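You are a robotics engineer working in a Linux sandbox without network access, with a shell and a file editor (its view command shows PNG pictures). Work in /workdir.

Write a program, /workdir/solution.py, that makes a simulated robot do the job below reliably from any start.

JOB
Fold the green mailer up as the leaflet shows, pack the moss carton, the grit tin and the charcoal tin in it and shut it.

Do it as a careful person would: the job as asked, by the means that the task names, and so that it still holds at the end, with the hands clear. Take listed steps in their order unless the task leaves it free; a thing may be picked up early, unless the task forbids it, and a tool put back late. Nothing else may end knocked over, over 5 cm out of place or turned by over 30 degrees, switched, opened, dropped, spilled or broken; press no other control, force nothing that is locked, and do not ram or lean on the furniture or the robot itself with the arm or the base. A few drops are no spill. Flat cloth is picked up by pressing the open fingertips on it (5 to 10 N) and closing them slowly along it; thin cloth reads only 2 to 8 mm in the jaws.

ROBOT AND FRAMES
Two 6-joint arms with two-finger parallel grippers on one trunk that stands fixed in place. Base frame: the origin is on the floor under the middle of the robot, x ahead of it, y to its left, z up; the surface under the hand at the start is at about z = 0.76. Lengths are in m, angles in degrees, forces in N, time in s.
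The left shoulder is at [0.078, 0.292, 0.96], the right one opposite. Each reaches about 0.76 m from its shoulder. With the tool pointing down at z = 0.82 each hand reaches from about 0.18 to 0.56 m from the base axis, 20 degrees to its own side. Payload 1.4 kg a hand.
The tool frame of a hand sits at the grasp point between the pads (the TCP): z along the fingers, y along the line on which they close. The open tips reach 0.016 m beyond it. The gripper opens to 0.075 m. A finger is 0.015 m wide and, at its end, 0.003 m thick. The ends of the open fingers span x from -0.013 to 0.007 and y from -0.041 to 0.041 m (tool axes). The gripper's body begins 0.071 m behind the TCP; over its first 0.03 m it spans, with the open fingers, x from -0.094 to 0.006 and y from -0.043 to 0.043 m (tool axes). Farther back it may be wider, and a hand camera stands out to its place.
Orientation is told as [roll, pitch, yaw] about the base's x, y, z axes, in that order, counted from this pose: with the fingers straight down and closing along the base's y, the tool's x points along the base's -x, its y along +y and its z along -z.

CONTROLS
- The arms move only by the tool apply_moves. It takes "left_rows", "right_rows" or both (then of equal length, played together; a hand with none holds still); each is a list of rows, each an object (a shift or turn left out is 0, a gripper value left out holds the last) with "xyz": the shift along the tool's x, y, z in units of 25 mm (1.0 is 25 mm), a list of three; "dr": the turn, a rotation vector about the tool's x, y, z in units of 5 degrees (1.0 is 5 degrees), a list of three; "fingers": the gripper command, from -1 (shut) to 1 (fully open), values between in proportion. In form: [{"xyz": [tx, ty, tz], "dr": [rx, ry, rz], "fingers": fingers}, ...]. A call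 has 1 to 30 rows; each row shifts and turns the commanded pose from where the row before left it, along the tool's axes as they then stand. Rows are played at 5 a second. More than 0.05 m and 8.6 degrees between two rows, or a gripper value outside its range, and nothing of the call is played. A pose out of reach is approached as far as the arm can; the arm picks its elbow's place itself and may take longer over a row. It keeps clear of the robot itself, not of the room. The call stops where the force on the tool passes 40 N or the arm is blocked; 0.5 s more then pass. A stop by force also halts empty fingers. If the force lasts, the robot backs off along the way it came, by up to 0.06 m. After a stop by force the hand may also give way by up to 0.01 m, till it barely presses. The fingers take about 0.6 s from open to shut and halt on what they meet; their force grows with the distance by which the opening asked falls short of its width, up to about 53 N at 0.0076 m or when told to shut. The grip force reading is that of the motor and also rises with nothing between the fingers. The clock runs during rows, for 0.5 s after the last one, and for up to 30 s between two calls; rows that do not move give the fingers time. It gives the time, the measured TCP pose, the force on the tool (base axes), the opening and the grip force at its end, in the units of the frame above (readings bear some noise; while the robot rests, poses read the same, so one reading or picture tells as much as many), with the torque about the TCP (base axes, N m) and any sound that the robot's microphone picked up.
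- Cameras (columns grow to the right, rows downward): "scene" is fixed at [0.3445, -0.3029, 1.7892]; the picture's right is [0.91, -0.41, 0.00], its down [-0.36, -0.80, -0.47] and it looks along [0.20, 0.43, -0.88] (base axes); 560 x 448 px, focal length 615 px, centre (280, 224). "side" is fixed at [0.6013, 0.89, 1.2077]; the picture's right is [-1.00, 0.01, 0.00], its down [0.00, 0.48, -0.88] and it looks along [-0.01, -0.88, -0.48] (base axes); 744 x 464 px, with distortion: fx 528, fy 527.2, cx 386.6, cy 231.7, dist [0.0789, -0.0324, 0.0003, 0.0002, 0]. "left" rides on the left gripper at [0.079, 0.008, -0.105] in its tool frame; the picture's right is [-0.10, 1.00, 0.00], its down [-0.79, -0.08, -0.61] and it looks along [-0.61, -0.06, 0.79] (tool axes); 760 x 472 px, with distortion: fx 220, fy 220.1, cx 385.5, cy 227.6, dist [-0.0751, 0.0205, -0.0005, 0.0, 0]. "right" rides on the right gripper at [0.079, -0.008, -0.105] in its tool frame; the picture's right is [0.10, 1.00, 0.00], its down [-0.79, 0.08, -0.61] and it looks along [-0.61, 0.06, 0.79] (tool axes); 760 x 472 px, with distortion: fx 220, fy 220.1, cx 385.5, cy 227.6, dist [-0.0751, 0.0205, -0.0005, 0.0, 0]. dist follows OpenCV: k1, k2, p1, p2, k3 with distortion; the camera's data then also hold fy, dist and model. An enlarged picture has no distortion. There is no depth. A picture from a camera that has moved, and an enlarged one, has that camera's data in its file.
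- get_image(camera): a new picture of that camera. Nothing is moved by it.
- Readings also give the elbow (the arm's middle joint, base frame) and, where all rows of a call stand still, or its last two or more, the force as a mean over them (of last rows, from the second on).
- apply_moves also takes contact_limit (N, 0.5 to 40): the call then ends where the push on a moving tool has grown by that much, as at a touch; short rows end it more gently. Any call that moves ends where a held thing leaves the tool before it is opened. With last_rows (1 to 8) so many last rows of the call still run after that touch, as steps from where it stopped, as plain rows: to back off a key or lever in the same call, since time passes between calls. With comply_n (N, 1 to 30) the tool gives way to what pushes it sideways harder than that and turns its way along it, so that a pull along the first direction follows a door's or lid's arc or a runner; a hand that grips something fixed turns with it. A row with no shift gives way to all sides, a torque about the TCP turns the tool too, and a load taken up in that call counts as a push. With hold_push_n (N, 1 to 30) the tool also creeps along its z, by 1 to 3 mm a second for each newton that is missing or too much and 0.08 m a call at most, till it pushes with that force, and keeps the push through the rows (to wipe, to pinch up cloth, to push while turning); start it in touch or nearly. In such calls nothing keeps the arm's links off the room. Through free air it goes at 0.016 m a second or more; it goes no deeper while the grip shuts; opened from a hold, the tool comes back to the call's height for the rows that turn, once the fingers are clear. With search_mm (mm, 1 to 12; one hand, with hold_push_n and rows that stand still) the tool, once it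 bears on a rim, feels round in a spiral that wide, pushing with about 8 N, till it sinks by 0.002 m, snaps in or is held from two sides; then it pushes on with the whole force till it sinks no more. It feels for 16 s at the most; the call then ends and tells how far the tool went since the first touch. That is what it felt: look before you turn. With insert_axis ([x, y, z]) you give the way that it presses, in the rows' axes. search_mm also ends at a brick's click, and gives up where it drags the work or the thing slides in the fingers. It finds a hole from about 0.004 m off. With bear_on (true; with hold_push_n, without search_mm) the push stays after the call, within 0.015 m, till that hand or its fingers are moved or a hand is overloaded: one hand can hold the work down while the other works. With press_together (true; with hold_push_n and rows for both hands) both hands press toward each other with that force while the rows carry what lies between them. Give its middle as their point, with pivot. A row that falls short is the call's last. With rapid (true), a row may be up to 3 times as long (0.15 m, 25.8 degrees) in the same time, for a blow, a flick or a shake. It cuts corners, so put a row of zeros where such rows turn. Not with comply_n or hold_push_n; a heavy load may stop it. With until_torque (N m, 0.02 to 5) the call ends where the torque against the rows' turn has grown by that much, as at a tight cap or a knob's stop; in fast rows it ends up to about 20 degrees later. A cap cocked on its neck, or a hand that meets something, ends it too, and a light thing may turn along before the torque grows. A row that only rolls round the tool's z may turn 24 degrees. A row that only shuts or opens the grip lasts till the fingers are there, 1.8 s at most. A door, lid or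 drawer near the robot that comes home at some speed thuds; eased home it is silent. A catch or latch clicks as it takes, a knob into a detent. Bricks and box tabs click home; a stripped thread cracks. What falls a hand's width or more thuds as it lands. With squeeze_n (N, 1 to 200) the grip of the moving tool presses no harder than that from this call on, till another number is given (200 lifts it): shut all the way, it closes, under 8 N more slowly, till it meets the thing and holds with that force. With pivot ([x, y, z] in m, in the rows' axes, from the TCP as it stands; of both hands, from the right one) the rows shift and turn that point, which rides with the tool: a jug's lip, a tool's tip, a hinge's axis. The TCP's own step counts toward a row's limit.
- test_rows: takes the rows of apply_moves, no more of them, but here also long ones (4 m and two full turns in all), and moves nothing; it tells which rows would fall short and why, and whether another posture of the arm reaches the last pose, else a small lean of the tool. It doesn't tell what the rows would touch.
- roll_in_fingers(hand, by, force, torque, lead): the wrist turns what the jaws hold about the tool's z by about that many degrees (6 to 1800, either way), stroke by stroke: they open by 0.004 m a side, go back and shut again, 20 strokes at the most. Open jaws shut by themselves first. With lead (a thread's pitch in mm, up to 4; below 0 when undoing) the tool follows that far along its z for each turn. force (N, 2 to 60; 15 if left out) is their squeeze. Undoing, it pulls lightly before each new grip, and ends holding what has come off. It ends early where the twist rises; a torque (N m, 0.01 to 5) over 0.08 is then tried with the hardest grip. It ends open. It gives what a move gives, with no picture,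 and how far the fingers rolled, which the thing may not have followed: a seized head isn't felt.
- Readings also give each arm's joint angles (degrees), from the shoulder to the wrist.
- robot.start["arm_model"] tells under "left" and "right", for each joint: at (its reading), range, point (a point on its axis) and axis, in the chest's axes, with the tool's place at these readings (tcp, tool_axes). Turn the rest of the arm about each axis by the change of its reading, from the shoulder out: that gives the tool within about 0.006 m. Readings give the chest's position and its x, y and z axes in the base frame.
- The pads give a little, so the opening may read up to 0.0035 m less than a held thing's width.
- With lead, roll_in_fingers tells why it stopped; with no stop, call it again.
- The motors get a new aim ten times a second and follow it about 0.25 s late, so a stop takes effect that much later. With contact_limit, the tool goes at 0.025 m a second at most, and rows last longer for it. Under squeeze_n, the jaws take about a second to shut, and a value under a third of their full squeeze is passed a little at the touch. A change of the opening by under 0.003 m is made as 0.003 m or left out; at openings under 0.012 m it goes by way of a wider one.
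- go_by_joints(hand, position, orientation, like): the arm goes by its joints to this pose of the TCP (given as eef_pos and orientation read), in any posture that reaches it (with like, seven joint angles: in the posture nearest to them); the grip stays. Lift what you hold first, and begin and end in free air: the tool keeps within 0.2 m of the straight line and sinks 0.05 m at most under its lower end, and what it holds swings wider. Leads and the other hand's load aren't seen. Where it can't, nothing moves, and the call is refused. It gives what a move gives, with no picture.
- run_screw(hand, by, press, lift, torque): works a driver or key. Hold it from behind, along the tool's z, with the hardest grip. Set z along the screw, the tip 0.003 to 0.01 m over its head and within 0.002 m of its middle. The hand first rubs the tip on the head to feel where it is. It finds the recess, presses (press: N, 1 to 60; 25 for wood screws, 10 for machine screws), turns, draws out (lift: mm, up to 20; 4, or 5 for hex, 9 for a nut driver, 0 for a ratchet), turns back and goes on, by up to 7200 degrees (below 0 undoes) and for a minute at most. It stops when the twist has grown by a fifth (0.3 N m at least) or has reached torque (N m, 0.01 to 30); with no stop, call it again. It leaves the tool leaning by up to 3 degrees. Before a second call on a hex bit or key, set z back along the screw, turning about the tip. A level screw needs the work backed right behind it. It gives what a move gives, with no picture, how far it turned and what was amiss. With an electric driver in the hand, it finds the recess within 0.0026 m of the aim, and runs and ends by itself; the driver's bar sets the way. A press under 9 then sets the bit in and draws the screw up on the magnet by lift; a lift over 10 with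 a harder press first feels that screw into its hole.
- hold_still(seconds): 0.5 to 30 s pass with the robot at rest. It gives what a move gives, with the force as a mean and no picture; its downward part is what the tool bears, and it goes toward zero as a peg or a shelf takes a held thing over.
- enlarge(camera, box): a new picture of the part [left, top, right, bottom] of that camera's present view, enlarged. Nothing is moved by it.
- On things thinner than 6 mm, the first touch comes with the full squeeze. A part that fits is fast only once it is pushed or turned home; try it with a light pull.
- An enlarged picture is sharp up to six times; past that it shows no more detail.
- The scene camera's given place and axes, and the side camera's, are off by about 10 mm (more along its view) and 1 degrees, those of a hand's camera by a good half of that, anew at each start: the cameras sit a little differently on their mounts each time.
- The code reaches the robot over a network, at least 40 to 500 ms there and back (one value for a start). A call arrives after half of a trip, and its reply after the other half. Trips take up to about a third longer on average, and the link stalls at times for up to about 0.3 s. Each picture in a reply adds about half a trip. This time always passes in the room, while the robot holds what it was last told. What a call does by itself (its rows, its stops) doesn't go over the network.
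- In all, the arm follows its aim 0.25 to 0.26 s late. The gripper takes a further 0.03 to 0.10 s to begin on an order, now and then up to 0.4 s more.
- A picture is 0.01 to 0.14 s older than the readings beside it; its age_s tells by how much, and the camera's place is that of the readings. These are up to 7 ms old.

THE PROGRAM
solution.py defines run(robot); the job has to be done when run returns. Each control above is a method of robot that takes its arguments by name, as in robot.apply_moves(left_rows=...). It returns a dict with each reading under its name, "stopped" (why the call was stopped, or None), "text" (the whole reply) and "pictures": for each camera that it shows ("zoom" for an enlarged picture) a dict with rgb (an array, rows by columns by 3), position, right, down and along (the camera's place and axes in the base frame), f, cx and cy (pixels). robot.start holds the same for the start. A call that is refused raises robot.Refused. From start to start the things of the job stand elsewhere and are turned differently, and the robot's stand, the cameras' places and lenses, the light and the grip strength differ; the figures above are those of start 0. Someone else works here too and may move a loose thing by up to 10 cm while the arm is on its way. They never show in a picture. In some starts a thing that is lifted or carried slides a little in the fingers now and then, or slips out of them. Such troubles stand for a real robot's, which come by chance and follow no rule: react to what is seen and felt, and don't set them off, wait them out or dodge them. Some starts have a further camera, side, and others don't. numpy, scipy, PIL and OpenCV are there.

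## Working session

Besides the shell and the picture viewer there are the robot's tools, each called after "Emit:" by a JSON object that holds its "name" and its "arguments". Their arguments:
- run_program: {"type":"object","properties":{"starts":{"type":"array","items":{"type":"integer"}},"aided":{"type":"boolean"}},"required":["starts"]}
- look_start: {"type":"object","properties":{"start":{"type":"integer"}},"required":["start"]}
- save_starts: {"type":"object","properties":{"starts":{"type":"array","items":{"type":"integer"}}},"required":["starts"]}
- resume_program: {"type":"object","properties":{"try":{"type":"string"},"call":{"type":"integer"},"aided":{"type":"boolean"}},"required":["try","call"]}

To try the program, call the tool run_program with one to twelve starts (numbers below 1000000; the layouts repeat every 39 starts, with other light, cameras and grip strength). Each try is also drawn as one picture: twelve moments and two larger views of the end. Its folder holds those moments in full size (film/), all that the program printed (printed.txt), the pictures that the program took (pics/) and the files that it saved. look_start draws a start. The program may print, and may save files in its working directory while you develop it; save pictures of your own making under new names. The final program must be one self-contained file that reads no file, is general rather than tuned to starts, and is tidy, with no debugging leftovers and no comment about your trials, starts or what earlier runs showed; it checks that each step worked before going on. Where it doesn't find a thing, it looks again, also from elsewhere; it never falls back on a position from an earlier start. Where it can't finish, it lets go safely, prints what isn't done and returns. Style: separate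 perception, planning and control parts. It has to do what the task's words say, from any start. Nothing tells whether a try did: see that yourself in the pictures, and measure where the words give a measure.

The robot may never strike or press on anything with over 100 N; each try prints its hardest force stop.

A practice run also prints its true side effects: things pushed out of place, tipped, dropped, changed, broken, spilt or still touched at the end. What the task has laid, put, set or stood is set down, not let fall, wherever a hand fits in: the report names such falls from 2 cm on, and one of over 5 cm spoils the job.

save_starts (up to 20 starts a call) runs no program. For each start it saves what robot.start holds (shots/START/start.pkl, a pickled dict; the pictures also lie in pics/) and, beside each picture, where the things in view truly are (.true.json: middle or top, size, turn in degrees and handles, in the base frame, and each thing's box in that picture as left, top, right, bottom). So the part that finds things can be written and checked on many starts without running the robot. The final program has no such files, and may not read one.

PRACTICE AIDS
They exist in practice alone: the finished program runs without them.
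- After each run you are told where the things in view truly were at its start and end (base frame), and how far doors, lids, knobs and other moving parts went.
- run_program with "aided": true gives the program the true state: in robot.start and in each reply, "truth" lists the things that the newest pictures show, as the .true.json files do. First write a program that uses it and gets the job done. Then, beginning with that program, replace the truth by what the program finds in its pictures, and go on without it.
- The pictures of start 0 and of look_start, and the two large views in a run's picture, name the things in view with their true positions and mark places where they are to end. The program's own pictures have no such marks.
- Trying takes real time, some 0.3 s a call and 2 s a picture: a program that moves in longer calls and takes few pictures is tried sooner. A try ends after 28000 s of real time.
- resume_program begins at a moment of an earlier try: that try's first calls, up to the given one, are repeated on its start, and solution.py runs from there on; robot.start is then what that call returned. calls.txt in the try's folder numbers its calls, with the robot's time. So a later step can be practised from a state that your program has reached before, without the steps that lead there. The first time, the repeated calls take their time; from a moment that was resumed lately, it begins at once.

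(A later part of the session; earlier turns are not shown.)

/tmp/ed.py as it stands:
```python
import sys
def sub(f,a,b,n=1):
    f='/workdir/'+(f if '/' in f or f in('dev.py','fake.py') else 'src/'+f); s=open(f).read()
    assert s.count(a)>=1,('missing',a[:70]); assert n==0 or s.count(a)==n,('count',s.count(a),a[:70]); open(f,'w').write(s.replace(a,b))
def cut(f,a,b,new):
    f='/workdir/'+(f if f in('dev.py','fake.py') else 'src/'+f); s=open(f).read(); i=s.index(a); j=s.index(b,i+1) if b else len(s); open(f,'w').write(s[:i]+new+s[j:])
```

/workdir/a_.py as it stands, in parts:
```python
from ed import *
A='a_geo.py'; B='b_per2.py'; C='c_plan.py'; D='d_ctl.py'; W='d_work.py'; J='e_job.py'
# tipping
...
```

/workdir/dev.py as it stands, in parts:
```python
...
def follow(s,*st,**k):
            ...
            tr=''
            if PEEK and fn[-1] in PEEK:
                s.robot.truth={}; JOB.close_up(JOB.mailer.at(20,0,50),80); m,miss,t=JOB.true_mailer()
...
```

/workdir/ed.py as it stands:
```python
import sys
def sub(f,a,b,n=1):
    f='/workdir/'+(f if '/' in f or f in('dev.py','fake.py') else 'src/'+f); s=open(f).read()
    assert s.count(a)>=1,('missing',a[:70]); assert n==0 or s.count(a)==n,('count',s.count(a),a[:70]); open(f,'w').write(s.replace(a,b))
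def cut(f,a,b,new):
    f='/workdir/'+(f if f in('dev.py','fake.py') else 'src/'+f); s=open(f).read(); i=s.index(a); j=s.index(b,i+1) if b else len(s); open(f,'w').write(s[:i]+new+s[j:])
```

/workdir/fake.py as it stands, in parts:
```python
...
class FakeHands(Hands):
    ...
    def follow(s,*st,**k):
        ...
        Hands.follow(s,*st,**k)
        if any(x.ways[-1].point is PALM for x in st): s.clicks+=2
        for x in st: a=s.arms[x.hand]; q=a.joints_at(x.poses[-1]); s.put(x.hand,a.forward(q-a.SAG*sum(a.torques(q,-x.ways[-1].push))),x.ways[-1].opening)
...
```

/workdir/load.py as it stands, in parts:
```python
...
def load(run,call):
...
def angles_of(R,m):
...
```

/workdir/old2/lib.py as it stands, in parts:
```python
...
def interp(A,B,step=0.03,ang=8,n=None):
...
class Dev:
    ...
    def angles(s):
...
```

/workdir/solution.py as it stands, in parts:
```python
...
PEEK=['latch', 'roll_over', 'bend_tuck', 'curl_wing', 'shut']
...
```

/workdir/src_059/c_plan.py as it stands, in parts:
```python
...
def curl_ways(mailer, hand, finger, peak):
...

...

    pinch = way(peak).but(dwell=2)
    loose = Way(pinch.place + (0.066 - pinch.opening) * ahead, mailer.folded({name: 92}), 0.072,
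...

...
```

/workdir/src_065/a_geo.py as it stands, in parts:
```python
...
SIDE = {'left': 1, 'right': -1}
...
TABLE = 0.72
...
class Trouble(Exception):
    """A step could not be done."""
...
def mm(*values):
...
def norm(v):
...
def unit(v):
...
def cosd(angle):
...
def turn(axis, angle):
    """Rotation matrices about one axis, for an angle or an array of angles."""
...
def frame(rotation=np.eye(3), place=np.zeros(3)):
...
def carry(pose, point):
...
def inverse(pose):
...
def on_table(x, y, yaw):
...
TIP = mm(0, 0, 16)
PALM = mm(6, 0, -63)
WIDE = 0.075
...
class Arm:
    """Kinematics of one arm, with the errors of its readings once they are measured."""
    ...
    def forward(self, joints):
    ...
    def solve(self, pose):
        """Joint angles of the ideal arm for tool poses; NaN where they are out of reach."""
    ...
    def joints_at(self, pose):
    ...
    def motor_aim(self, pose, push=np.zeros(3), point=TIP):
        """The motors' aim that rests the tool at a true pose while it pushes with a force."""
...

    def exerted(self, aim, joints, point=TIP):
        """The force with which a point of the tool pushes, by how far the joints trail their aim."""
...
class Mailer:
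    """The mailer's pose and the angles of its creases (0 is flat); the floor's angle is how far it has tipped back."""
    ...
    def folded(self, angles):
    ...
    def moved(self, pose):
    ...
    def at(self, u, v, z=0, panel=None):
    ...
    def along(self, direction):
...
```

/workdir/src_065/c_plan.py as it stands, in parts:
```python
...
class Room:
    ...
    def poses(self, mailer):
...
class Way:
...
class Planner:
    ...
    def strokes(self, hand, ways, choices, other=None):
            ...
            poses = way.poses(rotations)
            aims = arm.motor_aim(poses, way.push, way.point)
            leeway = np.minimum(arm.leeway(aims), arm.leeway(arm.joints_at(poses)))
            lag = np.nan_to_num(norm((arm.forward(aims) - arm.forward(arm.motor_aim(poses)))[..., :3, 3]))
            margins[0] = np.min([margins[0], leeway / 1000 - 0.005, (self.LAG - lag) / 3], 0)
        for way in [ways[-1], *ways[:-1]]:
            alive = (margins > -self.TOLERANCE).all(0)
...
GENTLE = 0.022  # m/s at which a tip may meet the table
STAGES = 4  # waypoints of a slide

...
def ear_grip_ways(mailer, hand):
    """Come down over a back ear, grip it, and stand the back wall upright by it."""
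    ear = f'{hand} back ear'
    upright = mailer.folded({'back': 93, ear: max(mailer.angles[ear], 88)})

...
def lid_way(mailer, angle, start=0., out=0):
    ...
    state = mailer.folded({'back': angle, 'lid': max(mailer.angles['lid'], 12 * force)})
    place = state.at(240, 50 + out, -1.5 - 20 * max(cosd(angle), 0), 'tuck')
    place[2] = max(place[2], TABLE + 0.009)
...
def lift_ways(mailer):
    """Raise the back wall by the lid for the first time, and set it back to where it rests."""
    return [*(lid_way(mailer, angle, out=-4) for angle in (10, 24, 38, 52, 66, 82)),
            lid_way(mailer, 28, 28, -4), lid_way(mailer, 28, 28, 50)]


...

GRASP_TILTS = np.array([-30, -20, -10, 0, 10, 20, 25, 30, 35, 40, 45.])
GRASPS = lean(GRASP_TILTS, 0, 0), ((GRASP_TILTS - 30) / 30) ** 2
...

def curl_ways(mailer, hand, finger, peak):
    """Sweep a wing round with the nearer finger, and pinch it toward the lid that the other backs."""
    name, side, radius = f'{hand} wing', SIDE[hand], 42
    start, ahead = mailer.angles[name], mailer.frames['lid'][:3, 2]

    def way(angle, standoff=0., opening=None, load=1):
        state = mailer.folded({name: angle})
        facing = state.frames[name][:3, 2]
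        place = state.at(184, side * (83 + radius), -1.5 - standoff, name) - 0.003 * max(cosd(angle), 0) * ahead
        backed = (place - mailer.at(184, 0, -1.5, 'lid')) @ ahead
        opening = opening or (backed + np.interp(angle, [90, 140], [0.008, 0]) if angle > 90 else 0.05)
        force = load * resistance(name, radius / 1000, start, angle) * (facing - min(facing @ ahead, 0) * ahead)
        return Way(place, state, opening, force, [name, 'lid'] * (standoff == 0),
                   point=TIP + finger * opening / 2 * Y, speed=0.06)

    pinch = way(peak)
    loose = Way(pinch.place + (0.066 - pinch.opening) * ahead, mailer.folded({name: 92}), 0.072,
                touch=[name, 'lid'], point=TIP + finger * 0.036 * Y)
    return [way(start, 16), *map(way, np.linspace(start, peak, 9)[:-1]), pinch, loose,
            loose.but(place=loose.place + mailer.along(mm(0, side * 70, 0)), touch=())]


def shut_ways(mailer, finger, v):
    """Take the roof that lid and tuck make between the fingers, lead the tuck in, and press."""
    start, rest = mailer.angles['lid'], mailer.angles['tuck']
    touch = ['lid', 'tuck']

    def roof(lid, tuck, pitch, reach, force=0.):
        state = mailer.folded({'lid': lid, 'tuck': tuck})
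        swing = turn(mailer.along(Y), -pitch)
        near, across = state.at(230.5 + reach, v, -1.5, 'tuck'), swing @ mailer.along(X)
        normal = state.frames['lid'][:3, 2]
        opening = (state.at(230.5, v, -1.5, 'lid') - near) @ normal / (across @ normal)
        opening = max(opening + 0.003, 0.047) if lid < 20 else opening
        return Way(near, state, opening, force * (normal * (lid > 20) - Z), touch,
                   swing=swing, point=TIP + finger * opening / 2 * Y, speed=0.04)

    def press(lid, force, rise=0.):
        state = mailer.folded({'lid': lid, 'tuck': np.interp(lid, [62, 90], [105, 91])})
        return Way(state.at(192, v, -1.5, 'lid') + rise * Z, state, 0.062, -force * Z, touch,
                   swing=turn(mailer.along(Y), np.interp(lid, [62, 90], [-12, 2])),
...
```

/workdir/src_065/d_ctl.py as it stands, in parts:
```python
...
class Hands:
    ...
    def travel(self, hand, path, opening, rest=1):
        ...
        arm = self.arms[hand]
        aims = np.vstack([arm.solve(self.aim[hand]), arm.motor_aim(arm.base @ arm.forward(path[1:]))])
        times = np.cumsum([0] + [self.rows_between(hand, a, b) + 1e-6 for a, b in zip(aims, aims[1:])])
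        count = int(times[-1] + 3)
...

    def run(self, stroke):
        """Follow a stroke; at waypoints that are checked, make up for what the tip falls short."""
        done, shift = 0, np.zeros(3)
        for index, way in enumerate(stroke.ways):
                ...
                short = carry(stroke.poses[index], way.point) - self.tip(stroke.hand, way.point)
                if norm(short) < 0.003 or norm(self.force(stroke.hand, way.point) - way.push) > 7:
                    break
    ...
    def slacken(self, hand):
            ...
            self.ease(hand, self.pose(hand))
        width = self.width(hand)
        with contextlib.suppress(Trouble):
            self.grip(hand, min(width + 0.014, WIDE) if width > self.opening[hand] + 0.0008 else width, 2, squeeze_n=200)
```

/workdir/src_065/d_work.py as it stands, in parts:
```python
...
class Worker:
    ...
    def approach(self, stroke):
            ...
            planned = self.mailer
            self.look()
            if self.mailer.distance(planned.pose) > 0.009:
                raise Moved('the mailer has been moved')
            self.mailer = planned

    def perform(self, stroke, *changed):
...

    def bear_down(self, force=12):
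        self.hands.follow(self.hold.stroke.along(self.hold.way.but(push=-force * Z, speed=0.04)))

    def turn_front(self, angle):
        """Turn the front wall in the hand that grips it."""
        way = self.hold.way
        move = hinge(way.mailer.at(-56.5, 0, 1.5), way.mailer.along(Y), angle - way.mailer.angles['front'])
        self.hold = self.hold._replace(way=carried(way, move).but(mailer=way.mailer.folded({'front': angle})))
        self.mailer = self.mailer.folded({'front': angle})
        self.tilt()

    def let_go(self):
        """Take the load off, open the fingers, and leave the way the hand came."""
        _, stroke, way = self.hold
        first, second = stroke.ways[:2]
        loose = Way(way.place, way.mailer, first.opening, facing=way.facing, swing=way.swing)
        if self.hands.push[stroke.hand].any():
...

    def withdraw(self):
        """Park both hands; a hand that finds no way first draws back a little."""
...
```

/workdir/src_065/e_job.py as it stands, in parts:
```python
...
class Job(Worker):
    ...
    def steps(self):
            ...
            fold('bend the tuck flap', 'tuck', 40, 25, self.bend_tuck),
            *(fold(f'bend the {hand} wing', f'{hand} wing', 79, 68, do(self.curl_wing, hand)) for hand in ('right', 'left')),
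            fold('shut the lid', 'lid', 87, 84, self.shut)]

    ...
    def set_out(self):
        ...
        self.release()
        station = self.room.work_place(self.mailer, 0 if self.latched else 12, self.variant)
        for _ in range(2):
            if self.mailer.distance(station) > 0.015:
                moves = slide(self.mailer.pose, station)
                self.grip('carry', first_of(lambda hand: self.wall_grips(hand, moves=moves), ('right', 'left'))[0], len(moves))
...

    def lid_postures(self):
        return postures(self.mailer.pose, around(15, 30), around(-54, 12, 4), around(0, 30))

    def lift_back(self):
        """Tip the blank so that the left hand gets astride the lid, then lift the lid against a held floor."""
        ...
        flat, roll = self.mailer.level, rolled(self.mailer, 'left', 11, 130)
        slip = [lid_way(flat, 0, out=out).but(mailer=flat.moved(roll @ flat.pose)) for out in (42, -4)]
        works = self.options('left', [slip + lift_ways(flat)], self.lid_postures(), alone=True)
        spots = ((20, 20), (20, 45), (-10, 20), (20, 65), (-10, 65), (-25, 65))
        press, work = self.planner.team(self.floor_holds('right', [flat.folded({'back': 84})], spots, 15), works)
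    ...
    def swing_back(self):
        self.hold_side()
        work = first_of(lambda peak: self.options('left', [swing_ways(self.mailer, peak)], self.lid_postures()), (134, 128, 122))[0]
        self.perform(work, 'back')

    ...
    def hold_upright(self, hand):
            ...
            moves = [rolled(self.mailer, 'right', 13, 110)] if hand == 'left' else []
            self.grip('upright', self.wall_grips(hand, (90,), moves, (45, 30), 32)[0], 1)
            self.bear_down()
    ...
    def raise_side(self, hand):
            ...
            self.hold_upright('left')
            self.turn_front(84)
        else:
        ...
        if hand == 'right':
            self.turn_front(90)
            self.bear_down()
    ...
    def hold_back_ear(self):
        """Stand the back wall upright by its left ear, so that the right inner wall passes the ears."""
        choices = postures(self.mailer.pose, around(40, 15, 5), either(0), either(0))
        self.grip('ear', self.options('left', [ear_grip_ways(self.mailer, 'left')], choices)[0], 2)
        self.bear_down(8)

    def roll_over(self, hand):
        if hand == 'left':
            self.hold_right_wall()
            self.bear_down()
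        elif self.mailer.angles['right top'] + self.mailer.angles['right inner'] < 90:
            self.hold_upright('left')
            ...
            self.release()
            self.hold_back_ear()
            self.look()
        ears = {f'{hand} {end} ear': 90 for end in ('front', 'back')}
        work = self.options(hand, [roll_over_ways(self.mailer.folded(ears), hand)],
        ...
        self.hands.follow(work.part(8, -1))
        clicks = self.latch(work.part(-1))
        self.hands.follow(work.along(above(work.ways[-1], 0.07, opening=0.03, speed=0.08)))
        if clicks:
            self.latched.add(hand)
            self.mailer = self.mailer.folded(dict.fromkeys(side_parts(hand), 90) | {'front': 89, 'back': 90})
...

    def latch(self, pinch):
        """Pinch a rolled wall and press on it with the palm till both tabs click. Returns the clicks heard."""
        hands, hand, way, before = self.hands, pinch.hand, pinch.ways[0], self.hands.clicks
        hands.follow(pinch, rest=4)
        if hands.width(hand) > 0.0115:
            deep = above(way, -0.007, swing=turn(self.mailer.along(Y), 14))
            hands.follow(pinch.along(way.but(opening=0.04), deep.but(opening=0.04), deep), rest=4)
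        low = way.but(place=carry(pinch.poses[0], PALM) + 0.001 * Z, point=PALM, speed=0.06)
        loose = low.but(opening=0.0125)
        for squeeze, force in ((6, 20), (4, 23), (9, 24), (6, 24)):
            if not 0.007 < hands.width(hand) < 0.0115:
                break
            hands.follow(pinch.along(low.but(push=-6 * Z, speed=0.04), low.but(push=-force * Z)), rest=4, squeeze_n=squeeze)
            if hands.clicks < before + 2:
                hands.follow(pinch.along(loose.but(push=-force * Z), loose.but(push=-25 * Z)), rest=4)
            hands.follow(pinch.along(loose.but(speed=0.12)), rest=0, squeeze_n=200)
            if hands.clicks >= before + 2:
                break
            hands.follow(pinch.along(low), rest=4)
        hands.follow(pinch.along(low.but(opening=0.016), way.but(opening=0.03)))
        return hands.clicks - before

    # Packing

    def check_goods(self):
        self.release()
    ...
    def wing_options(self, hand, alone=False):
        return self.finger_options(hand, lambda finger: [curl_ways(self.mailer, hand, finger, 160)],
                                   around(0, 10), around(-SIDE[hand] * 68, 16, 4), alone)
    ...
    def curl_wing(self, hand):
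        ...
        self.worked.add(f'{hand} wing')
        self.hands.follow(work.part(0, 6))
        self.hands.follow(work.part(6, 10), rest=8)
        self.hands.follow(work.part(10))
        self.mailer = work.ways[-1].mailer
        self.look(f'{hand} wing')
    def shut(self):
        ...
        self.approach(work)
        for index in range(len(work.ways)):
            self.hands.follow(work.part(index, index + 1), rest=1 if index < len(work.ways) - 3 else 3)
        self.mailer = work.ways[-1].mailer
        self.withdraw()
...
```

```bash
cd /workdir; export OMP_NUM_THREADS=1; cat > /tmp/lp.py <<'E'
import sys; sys.path.insert(0,'/workdir')
from load import *
import load as LD
s=load('065_start0',127); s.planner.arms=s.arms; arm=s.arms['left']; s.room.goods={}; s.room.tray=None
def mk(U):
    def lid_way(mailer, angle, start=0., out=0):
        opening, force = 0.05, resistance('back', 0.184, start, angle)
        state = mailer.folded({'back': angle, 'lid': max(mailer.angles['lid'], 12 * force)})
        place = state.at(U, 50 + out, -1.5 - 20 * max(cosd(angle), 0), 'tuck')
        place[2] = max(place[2], TABLE + 0.009)
        return Way(place, state, opening, force * state.frames['lid'][:3, 2], ['lid', 'tuck'],
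                   spin=-min(angle, 95) * 0.9, point=TIP + opening / 2 * Y)
    return lid_way
for U in (240,250):
  LD.lid_way=lw=mk(U)
  for x,y in ((.41,0),(.41,.1),(.41,.17),(.41,.23),(.39,.23),(.443,.1),(.443,.225)):
    o=[]
    for yaw in (12,20,28):
        flat=Mailer(on_table(x,y,yaw),{'front':77}); roll=rolled(flat,'left',11,130)
        slip=[lw(flat,0,out=out).but(mailer=flat.moved(roll@flat.pose)) for out in (42,-4)]
        P=postures(flat.pose,around(15,25,5),around(-62,12,4),around(5,15,5))
        try:
            W=s.options('left',[slip+lift_ways(flat)],P,alone=True); w=W[0]
            o.append('%s m%.0f dep%.0f sl%.0f n%d'%(angles_of(w.rotation,flat),1000*w.margin,np.degrees(np.arcsin(-w.rotation[2,2])),np.degrees(np.arccos(abs(w.rotation[2,1]))),len(W)))
        except NoWay: o.append('-')
    print(U,x,y,' | '.join('%-36s'%a for a in o))
E
python3 /tmp/lp.py
```

```text
240 0.41 0 [15, -66, 5] m6 dep23 sl26 n60       | [5, -54, 5] m8 dep36 sl36 n60        | [5, -54, 5] m8 dep36 sl36 n60       
240 0.41 0.1 [15, -50, -10] m4 dep38 sl47 n60     | [10, -62, 10] m7 dep28 sl28 n60      | [5, -54, 5] m8 dep36 sl36 n60       
240 0.41 0.17 [20, -50, 0] m-1 dep37 sl44 n44      | [15, -62, 0] m5 dep27 sl31 n60       | [5, -54, 5] m8 dep36 sl36 n60       
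240 0.41 0.23 [35, -62, 0] m-7 dep23 sl44 n4       | [20, -58, -5] m-1 dep30 sl40 n58     | [10, -50, -5] m6 dep39 sl43 n60     
240 0.39 0.23 [20, -50, -5] m-1 dep37 sl47 n18     | [15, -50, -10] m4 dep38 sl47 n60     | [5, -50, -10] m7 dep40 sl43 n60     
240 0.443 0.1 [25, -62, -5] m-2 dep25 sl41 n34     | [20, -66, 15] m6 dep22 sl23 n60      | [5, -54, 5] m8 dep36 sl36 n60       
240 0.443 0.225 -                                    | [30, -62, 0] m-5 dep24 sl40 n11      | [15, -50, -10] m4 dep38 sl47 n60    
250 0.41 0 [20, -54, 5] m7 dep34 sl38 n60       | [10, -54, 10] m8 dep35 sl35 n60      | [10, -54, 10] m8 dep35 sl35 n60     
250 0.41 0.1 [20, -50, 0] m7 dep37 sl44 n60       | [15, -58, 15] m8 dep31 sl31 n60      | [10, -54, 10] m8 dep35 sl35 n60     
250 0.41 0.17 [25, -58, -10] m4 dep29 sl47 n60     | [20, -54, 10] m7 dep34 sl36 n60      | [10, -54, 10] m8 dep35 sl35 n60     
250 0.41 0.23 [30, -54, -10] m-1 dep31 sl53 n13    | [25, -58, -5] m4 dep29 sl43 n60      | [15, -50, 0] m7 dep38 sl42 n60      
250 0.39 0.23 [25, -54, -10] m2 dep32 sl50 n36     | [20, -50, 5] m7 dep37 sl42 n60       | [15, -50, 0] m7 dep38 sl42 n60      
250 0.443 0.1 [25, -54, -10] m1 dep32 sl50 n52     | [20, -54, 5] m7 dep34 sl38 n60       | [10, -54, 10] m8 dep35 sl35 n60     
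250 0.443 0.225 [35, -50, -10] m-7 dep32 sl59 n1     | [30, -58, -5] m0 dep27 sl47 n27      | [20, -50, 0] m6 dep37 sl44 n60      
```

```bash
cd /workdir; cat > /tmp/e1.py <<'E'
import sys; sys.path.insert(0,'/workdir')
from ed import *
# --- geometry
sub('a_geo.py','''    def exerted(self, aim''','''    def lag(self, pose, push, point=TIP):
        """How far the motors' aim lies from the tool for a push."""
        aims = self.forward(self.motor_aim(pose, push, point)) - self.forward(self.motor_aim(pose))
        return np.nan_to_num(norm(aims[..., :3, 3]))

    def exerted(self, aim''')
sub('c_plan.py','''            aims = arm.motor_aim(poses, way.push, way.point)
            leeway = np.minimum(arm.leeway(aims), arm.leeway(arm.joints_at(poses)))
            lag = np.nan_to_num(norm((arm.forward(aims) - arm.forward(arm.motor_aim(poses)))[..., :3, 3]))
            margins[0] = np.min([margins[0], leeway / 1000 - 0.005, (self.LAG - lag) / 3], 0)
''','''            leeway = np.minimum(arm.leeway(arm.motor_aim(poses, way.push, way.point)), arm.leeway(arm.joints_at(poses)))
            spare = self.LAG - arm.lag(poses, way.push, way.point)
            margins[0] = np.min([margins[0], leeway / 1000 - 0.005, spare / 3], 0)
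''')
# --- control
sub('d_ctl.py','''        aims = np.vstack([arm.solve(self.aim[hand]), arm.motor_aim(arm.base @ arm.forward(path[1:]))])
''','''        aims = np.clip(arm.motor_aim(arm.base @ arm.forward(path[1:])), Arm.LOW, Arm.HIGH)
        aims = np.vstack([arm.solve(self.aim[hand]), aims])
''')
sub('d_ctl.py','''    def run(self, stroke):
        """Follow a stroke; at waypoints that are checked, make up for what the tip falls short."""
''','''    def run(self, stroke, limit=1.):
        """Follow a stroke; at waypoints that are checked, make up for what the tip falls short, if it is within a limit."""
''')
sub('d_ctl.py','''                if norm(short) < 0.003 or norm(''','''                if norm(short) > limit:
                    raise Bump('the fingers are held back')
                if norm(short) < 0.003 or norm(''')
sub('d_ctl.py','''        width = self.width(hand)
        with contextlib.suppress(Trouble):
            self.grip(hand, min(width + 0.014, WIDE) if width > self.opening[hand] + 0.0008 else width, 2, squeeze_n=200)
''','''        width = self.width(hand)
        with contextlib.suppress(Trouble):
            self.grip(hand, min(width + 0.016, WIDE) if width > 0.001 else 0, 2, squeeze_n=200)
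''')
cut('d_work.py','    def bear_down(','    def let_go(','''    def bear_down(self, force=12):
        """Press the gripped mailer on the table, as hard as the arm's give allows."""
        _, stroke, way = self.hold
        share = min(0.09 / self.arms[stroke.hand].lag(way.poses(stroke.rotation), -force * Z), 1)
        self.hands.follow(stroke.along(way.but(push=-share * force * Z, speed=0.04)))

    def turn_wall(self, name, angle):
        """Turn the front or the back wall by an angle, in the hand that grips it."""
        way = self.hold.way
        turned = way.mailer.folded({name: way.mailer.angles[name] + angle})
        move = turned.frames[name] @ inverse(way.mailer.frames[name])
        self.hold = self.hold._replace(way=carried(way, move).but(mailer=turned))
        self.mailer = self.mailer.folded({name: self.mailer.angles[name] + angle})
        self.tilt()

''')
cut('d_work.py','    def withdraw(',None,'''    def withdraw(self, hands=SIDE):
        """Park hands; one that finds no way first draws back a little."""
        for attempt, hand in itertools.product(range(5), hands):
            try:
                self.park(hand)
            except Trouble:
                if attempt:
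                    pose = self.hands.pose(hand)
                    self.hands.ease(hand, frame(place=0.04 * unit(Z - pose[:3, 2])) @ pose)

    def recover(self):
        """After a mishap: take both hands away, one that holds the mailer last, and see how things stand."""
        holders = [self.hold.stroke.hand] if self.hold else []
        for hands in ([hand for hand in SIDE if hand not in holders], holders):
            for hand in hands:
                self.hands.slacken(hand)
            if not all(map(self.parked, hands)):
                with contextlib.suppress(Trouble):
                    self.look(*self.worked)
            self.withdraw(hands)
        self.hold = None
        for _ in self.lookouts(SIDE):
            with contextlib.suppress(Trouble):
                self.look(*self.worked)
                return self.withdraw()
        raise Trouble('the mailer is not to be seen')
''')
# --- planning
sub('c_plan.py','''    """Come down over a back ear, grip it, and stand the back wall upright by it."""
    ear = f'{hand} back ear'
    upright = mailer.folded({'back': 93, ear''','''    """Come down over a back ear, grip it, and stand the back wall up by it."""
    ear = f'{hand} back ear'
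    upright = mailer.folded({'back': NEARLY_UPRIGHT, ear''')
sub('c_plan.py','''STAGES = 4 ''','''NEARLY_UPRIGHT = 87  # a wall that leans inward is in the way of the side walls' tops
STAGES = 4 ''')
sub('c_plan.py','''def lid_way(mailer, angle, start=0., out=0):''','''def lid_way(mailer, angle, start=0., out=0, u=240):''')
sub('c_plan.py','''state.at(240, 50 + out,''','''state.at(u, 50 + out,''')
sub('c_plan.py','''    return [*(lid_way(mailer, angle, out=-4) for angle in (10, 24, 38, 52, 66, 82)),
            lid_way(mailer, 28, 28, -4), lid_way(mailer, 28, 28, 50)]
''','''    return [*(lid_way(mailer, angle, 0, -4, 248) for angle in (10, 24, 38, 52, 66, 82)),
            *(lid_way(mailer, 28, 28, out, 248) for out in (-4, 50))]
''')
sub('c_plan.py','''GRASP_TILTS = np''','''def palm_ways(low, force):
    """Load the palm on a pinched wall, loosen the fingers under that load, and take it off."""
    pressed = low.but(push=-force * Z, speed=0.08)
    loose = low.but(push=-25 * Z, opening=0.0125, speed=0.08)
    return [low.but(push=-6 * Z, speed=0.04), *[pressed] * 5, pressed.but(opening=loose.opening), *[loose] * 4,
            loose.but(push=0 * Z, speed=0.16)]


GRASP_TILTS = np''')
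cut('c_plan.py','def curl_ways(',None,'''def curl_ways(mailer, hand, finger, peak):
    """Sweep a wing round with the nearer finger as the lid gives way, and pinch it toward the lid that the other backs."""
    name, side, u, radius = f'{hand} wing', SIDE[hand], 173, 44
    start, ahead = mailer.angles[name], mailer.frames['lid'][:3, 2]

    def way(angle, standoff=0.):
        give = 7 * max(cosd(angle), 0) * min((angle - start) / 15, 1)
        state = mailer.folded({name: angle, 'lid': mailer.angles['lid'] + give})
        facing = state.frames[name][:3, 2]
        place = state.at(u, side * (83 + radius), -1.5 - standoff, name) - 0.003 * max(cosd(angle), 0) * ahead
        backed = (place - mailer.at(u, 0, -1.5, 'lid')) @ ahead
        opening = backed + np.interp(angle, [90, 140], [0.008, 0]) if angle > 90 else 0.054
        force = resistance(name, radius / 1000, start, angle) * (facing - min(facing @ ahead, 0) * ahead)
        return Way(place, state, opening, force, [name, 'lid'] * (standoff == 0),
                   point=TIP + finger * opening / 2 * Y, speed=0.06, checks=int(start < angle < 105))

    pinch = way(peak).but(checks=1, dwell=2)
    loose = Way(pinch.place + (0.066 - pinch.opening) * ahead, mailer.folded({name: 92}), 0.072,
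                touch=[name, 'lid'], point=TIP + finger * 0.036 * Y)
    return [way(start, 16), *map(way, np.linspace(start, peak, 9)[:-1]), pinch, loose,
            loose.but(place=loose.place + mailer.along(mm(0, side * 70, 0)), touch=())]


def shut_ways(mailer, finger, v):
    """Take the roof that lid and tuck make between the fingers, lead the tuck in, and press."""
    start, rest = mailer.angles['lid'], mailer.angles['tuck']
    touch = ['lid', 'tuck']

    def roof(lid, tuck, pitch, inward=0., onward=0., checks=0):
        state = mailer.folded({'lid': lid, 'tuck': tuck})
        swing = turn(mailer.along(Y), -pitch)
        near, across = state.at(271.5, v, -1.5, 'tuck'), swing @ mailer.along(X)
        outward, _, normal = state.frames['lid'][:3, :3].T
        opening = (state.at(230.5, v, -1.5, 'lid') - near) @ normal / (across @ normal)
        opening = max(opening + 0.003, 0.046) if lid < 20 else opening
        return Way(near, state, opening, onward * normal - inward * outward, touch,
                   swing=swing, point=TIP + finger * opening / 2 * Y, speed=0.04, checks=checks)

    def press(lid, force, rise=0., checks=0):
        state = mailer.folded({'lid': lid, 'tuck': np.interp(lid, [62, 90], [105, 91])})
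        return Way(state.at(190, v, -1.5, 'lid') + rise * Z, state, 0.062, force * state.frames['lid'][:3, 2], touch,
                   swing=turn(mailer.along(Y), np.interp(lid, [62, 90], [-12, 2])),
                   point=TIP - finger * 0.031 * Y, speed=0.03, checks=checks)

    home = [press(90, 5), press(90, 14).but(checks=1, dwell=1), press(90, 0), press(90, 0, 0.04)]
    if start > 62:
        return [press(start, 0, 0.03), press(start, 1), *home]
    leading = [(24, 112, -2, 3.5, 1.5, 1), (38, 116, 8, 4, 2.5, 1), (48, 118, 16, 4, 2.5, 1), (57, 118, 21, 4, 2.5, 1),
               (66, 117, 24, 4, 2.5, 2)]
    pitch = np.interp(start, [15, 62], [-4, 22])
    first = roof(start, rest, pitch)
    return [above(first, 0.03, touch=()), first, roof(start + 3, max(rest, 72), pitch, 1.5),
            roof(start + 6, max(rest, 92), pitch, 2.5, 0, 1), roof(start + 10, 106, pitch, 3, 0, 1),
            *(roof(*stage) for stage in leading if stage[0] > start + 10), press(73, 3), press(82, 3), *home]
''')
# --- job
sub('e_job.py','''            *(fold(f'bend the {hand} wing', f'{hand} wing', 79, 68, do(self.curl_wing, hand)) for hand in ('right', 'left')),
''','''            *(fold(f'bend the {hand} wing', f'{hand} wing', 84, 76, do(self.curl_wing, hand))
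              for hand in ('right', 'left', 'right')),
''')
sub('e_job.py','''        station = self.room.work_place(self.mailer, 0 if self.latched else 12, self.variant)
''','''        station = self.room.work_place(self.mailer, 0 if self.latched else 12, self.variant)
        if self.mailer.angles['back'] < 15:
            station = self.room.work_place(self.mailer, np.interp(station[1, 3], [0.1, 0.21], [12, 21]), self.variant)
''')
cut('e_job.py','    def lid_postures(','    def lift_back(','')
sub('e_job.py','''        slip = [lid_way(flat, 0, out=out).but(mailer=flat.moved(roll @ flat.pose)) for out in (42, -4)]
        works = self.options('left', [slip + lift_ways(flat)], self.lid_postures(), alone=True)
''','''        slip = [lid_way(flat, 0, 0, out, 248).but(mailer=flat.moved(roll @ flat.pose)) for out in (42, -4)]
        choices = postures(flat.pose, around(15, 20, 5), around(-62, 4, 4), around(5, 15, 5))
        works = self.options('left', [slip + lift_ways(flat)], choices, alone=True)
''')
sub('e_job.py','''        work = first_of(lambda peak: self.options('left', [swing_ways(self.mailer, peak)], self.lid_postures()), (134, 128, 122))[0]
''','''        choices = postures(self.mailer.pose, around(15, 30), around(-54, 12, 4), around(0, 30))
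        work = first_of(lambda peak: self.options('left', [swing_ways(self.mailer, peak)], choices), (134, 128, 122))[0]
''')
sub('e_job.py','self.wall_grips(hand, (90,), moves','self.wall_grips(hand, (89,), moves')
sub('e_job.py','self.turn_front(84)',"self.turn_wall('front', -5)")
sub('e_job.py','self.turn_front(90)',"self.turn_wall('front', 5)")
sub('e_job.py','''        """Stand the back wall upright by its left ear, so that the right inner wall passes the ears."""''','''        """Stand the back wall up by its left ear, so that the right inner wall passes the ears."""''')
sub('e_job.py','''        self.bear_down(8)

''','''        self.bear_down(8)
        self.look()
        if abs(self.mailer.angles['back'] - NEARLY_UPRIGHT) > 2:
            self.turn_wall('back', np.clip(NEARLY_UPRIGHT - self.mailer.angles['back'], -4, 2))
            self.bear_down(8)

''')
sub('e_job.py','''            self.hold_back_ear()
            self.look()
        ears''','''            self.hold_back_ear()
        ears''')
sub('e_job.py','''            self.look()
            self.hold_back_ear()
        self.look()
''','''            self.look()
            self.hold_back_ear()
        else:
            self.look()
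''')
sub('e_job.py','''        clicks = self.latch(work.part(-1))
        self.hands.follow(work.along(above(work.ways[-1], 0.07, opening=0.03, speed=0.08)))
        if clicks:
''','''        clicks = self.latch(work.part(-1))
        self.hands.follow(work.along(above(work.ways[-1], 0.07, opening=0.03, speed=0.08)))
        if clicks:
''')
cut('e_job.py','    def latch(','    # Packing','''    def latch(self, pinch):
        """Pinch a rolled wall and press on it with the palm till both tabs click. Returns the clicks heard."""
        hands, hand, way, before = self.hands, pinch.hand, pinch.ways[0], self.hands.clicks
        deep = above(way, -0.007, swing=turn(self.mailer.along(Y), 14))
        low = way.but(place=carry(pinch.poses[0], PALM) + 0.001 * Z, point=PALM, speed=0.06)
        hands.follow(pinch, rest=4)
        for attempt, (squeeze, force) in enumerate(((6, 20), (4, 23), (6, 22), (9, 24))):
            if attempt == 2:
                hands.follow(pinch.along(low.but(opening=0.034), low.but(opening=0.034, push=-14 * Z)), rest=4)
            if hands.width(hand) > 0.0115:
                hands.follow(pinch.along(way.but(opening=0.04), deep.but(opening=0.04), deep), rest=4)
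            if not 0.007 < hands.width(hand) < 0.0115:
                break
            with contextlib.suppress(Bump):
                hands.follow(pinch.along(*palm_ways(low, force)), rest=0, squeeze_n=squeeze)
            if hands.clicks >= before + 2:
                break
            if self.holds('ear', 'left'):
                self.turn_wall('back', (-3, 0, 4, 0)[attempt])
                self.bear_down(8)
            hands.follow(pinch.along(low), rest=4, squeeze_n=200)
        hands.follow(pinch.along(low.but(opening=0.016), way.but(opening=0.03)), squeeze_n=200)
        return hands.clicks - before

''')
sub('e_job.py','curl_ways(self.mailer, hand, finger, 160)','curl_ways(self.mailer, hand, finger, 164)')
sub('e_job.py','''        self.hands.follow(work.part(0, 6))
        self.hands.follow(work.part(6, 10), rest=8)
        self.hands.follow(work.part(10))
''','''        self.hands.run(work, 0.018)
''')
sub('e_job.py','''        for index in range(len(work.ways)):
            self.hands.follow(work.part(index, index + 1), rest=1 if index < len(work.ways) - 3 else 3)
''','''        self.hands.run(work, 0.022)
''')
sub('fake.py',"        if any(x.ways[-1].point is PALM for x in st): s.clicks+=2","        if any(x.ways[-1].point is PALM for x in st): s.clicks+=2")
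E
python3 /tmp/e1.py; grep -n "def run" -A22 src/d_ctl.py
```

```text
166:    def run(self, stroke, limit=1.):
167-        """Follow a stroke; at waypoints that are checked, make up for what the tip falls short, if it is within a limit."""
168-        done, shift = 0, np.zeros(3)
169-        for index, way in enumerate(stroke.ways):
170-            for _ in range(way.checks):
171-                parts = [stroke.part(min(done, index), index + 1).moved(frame(place=share * shift)) for share in (1, 0.5, 0)]
172-                self.follow(next(filter(self.reaches, parts), parts[-1]))
173-                done = index + 1
174-                short = carry(stroke.poses[index], way.point) - self.tip(stroke.hand, way.point)
175-                if norm(short) > limit:
176-                    raise Bump('the fingers are held back')
177-                if norm(short) < 0.003 or norm(self.force(stroke.hand, way.point) - way.push) > 7:
178-                    break
179-                shift = limited(shift + limited(short, 0.012), 0.028)
180-            if way.dwell:
181-                self.reading = self.robot.hold_still(seconds=way.dwell)
182-            if way.checks > 1:
183-                shift = np.zeros(3)
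184-        if done < len(stroke.ways):
185-            self.follow(stroke.part(done))
186-
187-    def grip(self, hand, opening, rest=4, **options):
188-        self.play({hand: [(self.arms[hand].solve(self.aim[hand]), opening)]}, rest, **options)
```

```bash
cd /workdir; export OMP_NUM_THREADS=1; python3 - <<'E'
from ed import *
sub('c_plan.py','checks=int(start < angle < 105))','checks=int(angle > start))')
sub('c_plan.py','way(peak).but(checks=1, dwell=2)','way(peak).but(dwell=2)')
sub('dev.py',"if PEEK and fn[-1] in PEEK:","if PEEK and (fn[-1] in PEEK or fn[-1]=='run' and fn[-2] in PEEK):")
E
time ./fall
```

```text
0 [431. 105.] 691s lriw-5 lliw-5 pct-7/22s
2 [410.   5.] 676s lriw-5 lliw-5 pgt-9/6s pct-5
4 [410. -55.] 655s lriw-5 lliw-5 pmc-4 pct-5
6 [402. 110.] 720s ll!options:ranked ll!options:ranked tlbe-9 lriw-5 rlsw-4 lliw-5 pct-5
8 [410. -45.] 674s lriw-5 lliw-5 pgt/7s pct-5
10 [410. -10.] 679s lriw-5 lliw-5 pct-5/7s blw-3
12 [410.  25.] 682s tlbe-3 lriw-5 lliw-5 pct-5 blw-3
14 [410. -55.] 674s lriw-5 lliw-5 pct-5 blw-5
16 [410.  75.] 683s lriw-5 lliw-5 pgt/6s pct-5
18 [410. -30.] 672s lriw-5 lliw-5 pct-5
20 [410.  -0.] 708s lriw-5 lliw-5 pmc* pgt* pct-5
22 [410. -50.] 675s lriw-5 lliw-5 pct-5 blw-5
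24 [410.  80.] 684s lriw-5 lliw-5 pgt-3 pct-5
1 [400. -40.] 675s tlbe-3 lriw-5 lliw-5 pct-5
3 [410.  55.] 680s lriw-5 lliw-5 pct-5
5 [410. 230.] 213s ll!options:ranked ll!options:ranked ll!options:ranked ll!options:ranked ll!options:ranked ll!options:ranked FAILED could not set the mailer where both hands reach it
7 [410. -20.] 670s lriw-5 lliw-5 pgt-4/7s pct-5 blw-3
9 [410.  10.] 679s lriw-5 lliw-5 pct-5/20s blw-5
11 [410.  85.] 707s rfw/8s ll!options:ranked ll-4 tlbe-4 lriw-5 lliw-5 pgt/6s pct-5
13 [410. 105.] 686s rfw/9s tlbe-5 lriw-5 lliw-5 pct-5
15 [396. 110.] 712s tlbe-5 lriw-5 lliw-5 pct* pct-5
17 [410.  85.] 670s lriw-5 lliw-5 pct-5
19 [410. -15.] 675s lriw-5 lliw-5 pct-5 blw-3
21 [392.  25.] 698s rfw/6s tlbe-3 lriw-5 lliw-5 pgt* pct-5
23 [410. 125.] 685s lriw-5 lliw-5 pct-5
real	6m43.567s
user	12m16.230s
sys	0m5.794s
```

```bash
cd /workdir; wc -l src/*.py; cat mk; cat fall; cat sm; cat lg
```

```text
   360 src/a_geo.py
   317 src/b_per.py
   199 src/b_per2.py
   124 src/b_per3.py
   758 src/c_plan.py
   202 src/d_ctl.py
   284 src/d_work.py
   490 src/e_job.py
  2734 total
#!/usr/bin/env python3
# ./mk final | ./mk "goal to stop before"|end LIMIT_S [run-prefix call] [-q]
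import sys,glob,base64,zlib,os
a=[x for x in sys.argv[1:] if x!='-q']; s=''.join(open(f).read() for f in sorted(glob.glob('src/*.py')))
if a[0]!='final':
    ck=''
    if len(a)>2:
        f=glob.glob(f'runs/{a[2]}*/ck_{a[3]}.pkl')[0]; ck=base64.b64encode(zlib.compress(open(f,'rb').read())).decode(); print(f)
    peek=[] if '-q' in sys.argv else ['latch','roll_over','bend_tuck','curl_wing','shut']
    s+=f'\nLAST={a[0]!r}\nLIMIT={a[1]}\nPEEK={peek}\nCKPT=True\nCHECK={ck!r}\n'+open('dev.py').read()+(open('exp.py').read() if os.path.exists('exp.py') else '')
compile(s,'solution.py','exec'); open('solution.py','w').write(s)
#!/bin/bash
export OMP_NUM_THREADS=1
(python3 fake.py 0,2,4,6,8,10,12,14,16,18,20,22,24 "$@" > f1.txt 2>&1 & python3 fake.py 1,3,5,7,9,11,13,15,17,19,21,23 "$@" > f2.txt 2>&1; wait); cat f1.txt f2.txt | cut -c1-220
#!/bin/bash
# ./sm RUNPREFIX : steps and failures of each start on one line each
for d in runs/$1*/; do echo "--- $d"; grep "==\|FAILED\|GAVE\|OVER\|DONE\|STOP" $d/log.txt | python3 -c "
import sys,re
o=[]
for l in sys.stdin:
    if l.startswith('=='):
        m=re.match(r'== (.*) (\d+) (\d+)s',l); o.append(''.join(w[0] for w in m[1].split() if w!='the')[:4]+m[2])
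    elif 'STOP' in l: o.append('[STOP %s]'%' '.join(l.split()[1:2]+l.split()[6:14]))
    else: o.append('['+re.sub(r'the |\'|Trouble','',l.strip())[:130]+']')
print(' '.join(o))"; done
#!/bin/bash
# ./lg RUN FROM_CALL TO_CALL
python3 - "$@" <<'P'
import sys,glob,re
f=glob.glob(f'/workdir/runs/{sys.argv[1]}/log.txt')[0]; a,b=int(sys.argv[2]),int(sys.argv[3]); n=0; last=''
for l in open(f):
    if 'TXT' in l or 'KEY' in l or 'VAR' in l: continue
    m=re.match(r'\s*(?:STOP |FAILED |RECOVER )?(\d+) ',l+' ') or re.search(r'^== .* (\d+) \d+s',l)
    if m: n=int(m.group(1))
    if not a<=n<=b: continue
    l=re.sub(r'\(the readings are from after.*?now the mea\w*| real \d+|stopped in |the force on the tool passed its limit|, *-?0\.0(?=,)','',l.strip()); l=re.sub(r' +',' ',l).replace('[ ','[').replace('. ]',']').replace(' ]',']')
    l=re.sub(r'(err|P) \[([^\]]*)\]',lambda m:m.group(1)[0]+'['+' '.join('%.0f'%float(x) if m.group(1)=='err' or abs(float(x))>5 else '%.1f'%float(x) for x in m.group(2).split())+']',l).replace('-0 ','0 ').replace('-0]','0]')
    l=re.sub(r" B \[[^]]*\]","",l)
    if l.startswith('FAILED'): l=re.sub(r"Bump\(.*? \[","Bump [",l)
    if 'LOOK' in l:
        k=re.sub(r'.*mv[01] ','',l) if re.search(r'mv[01]\b',l) else l
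        if k==last or re.search(r'mv0$',l): continue
        last=k
    print(l[:170])
P
```

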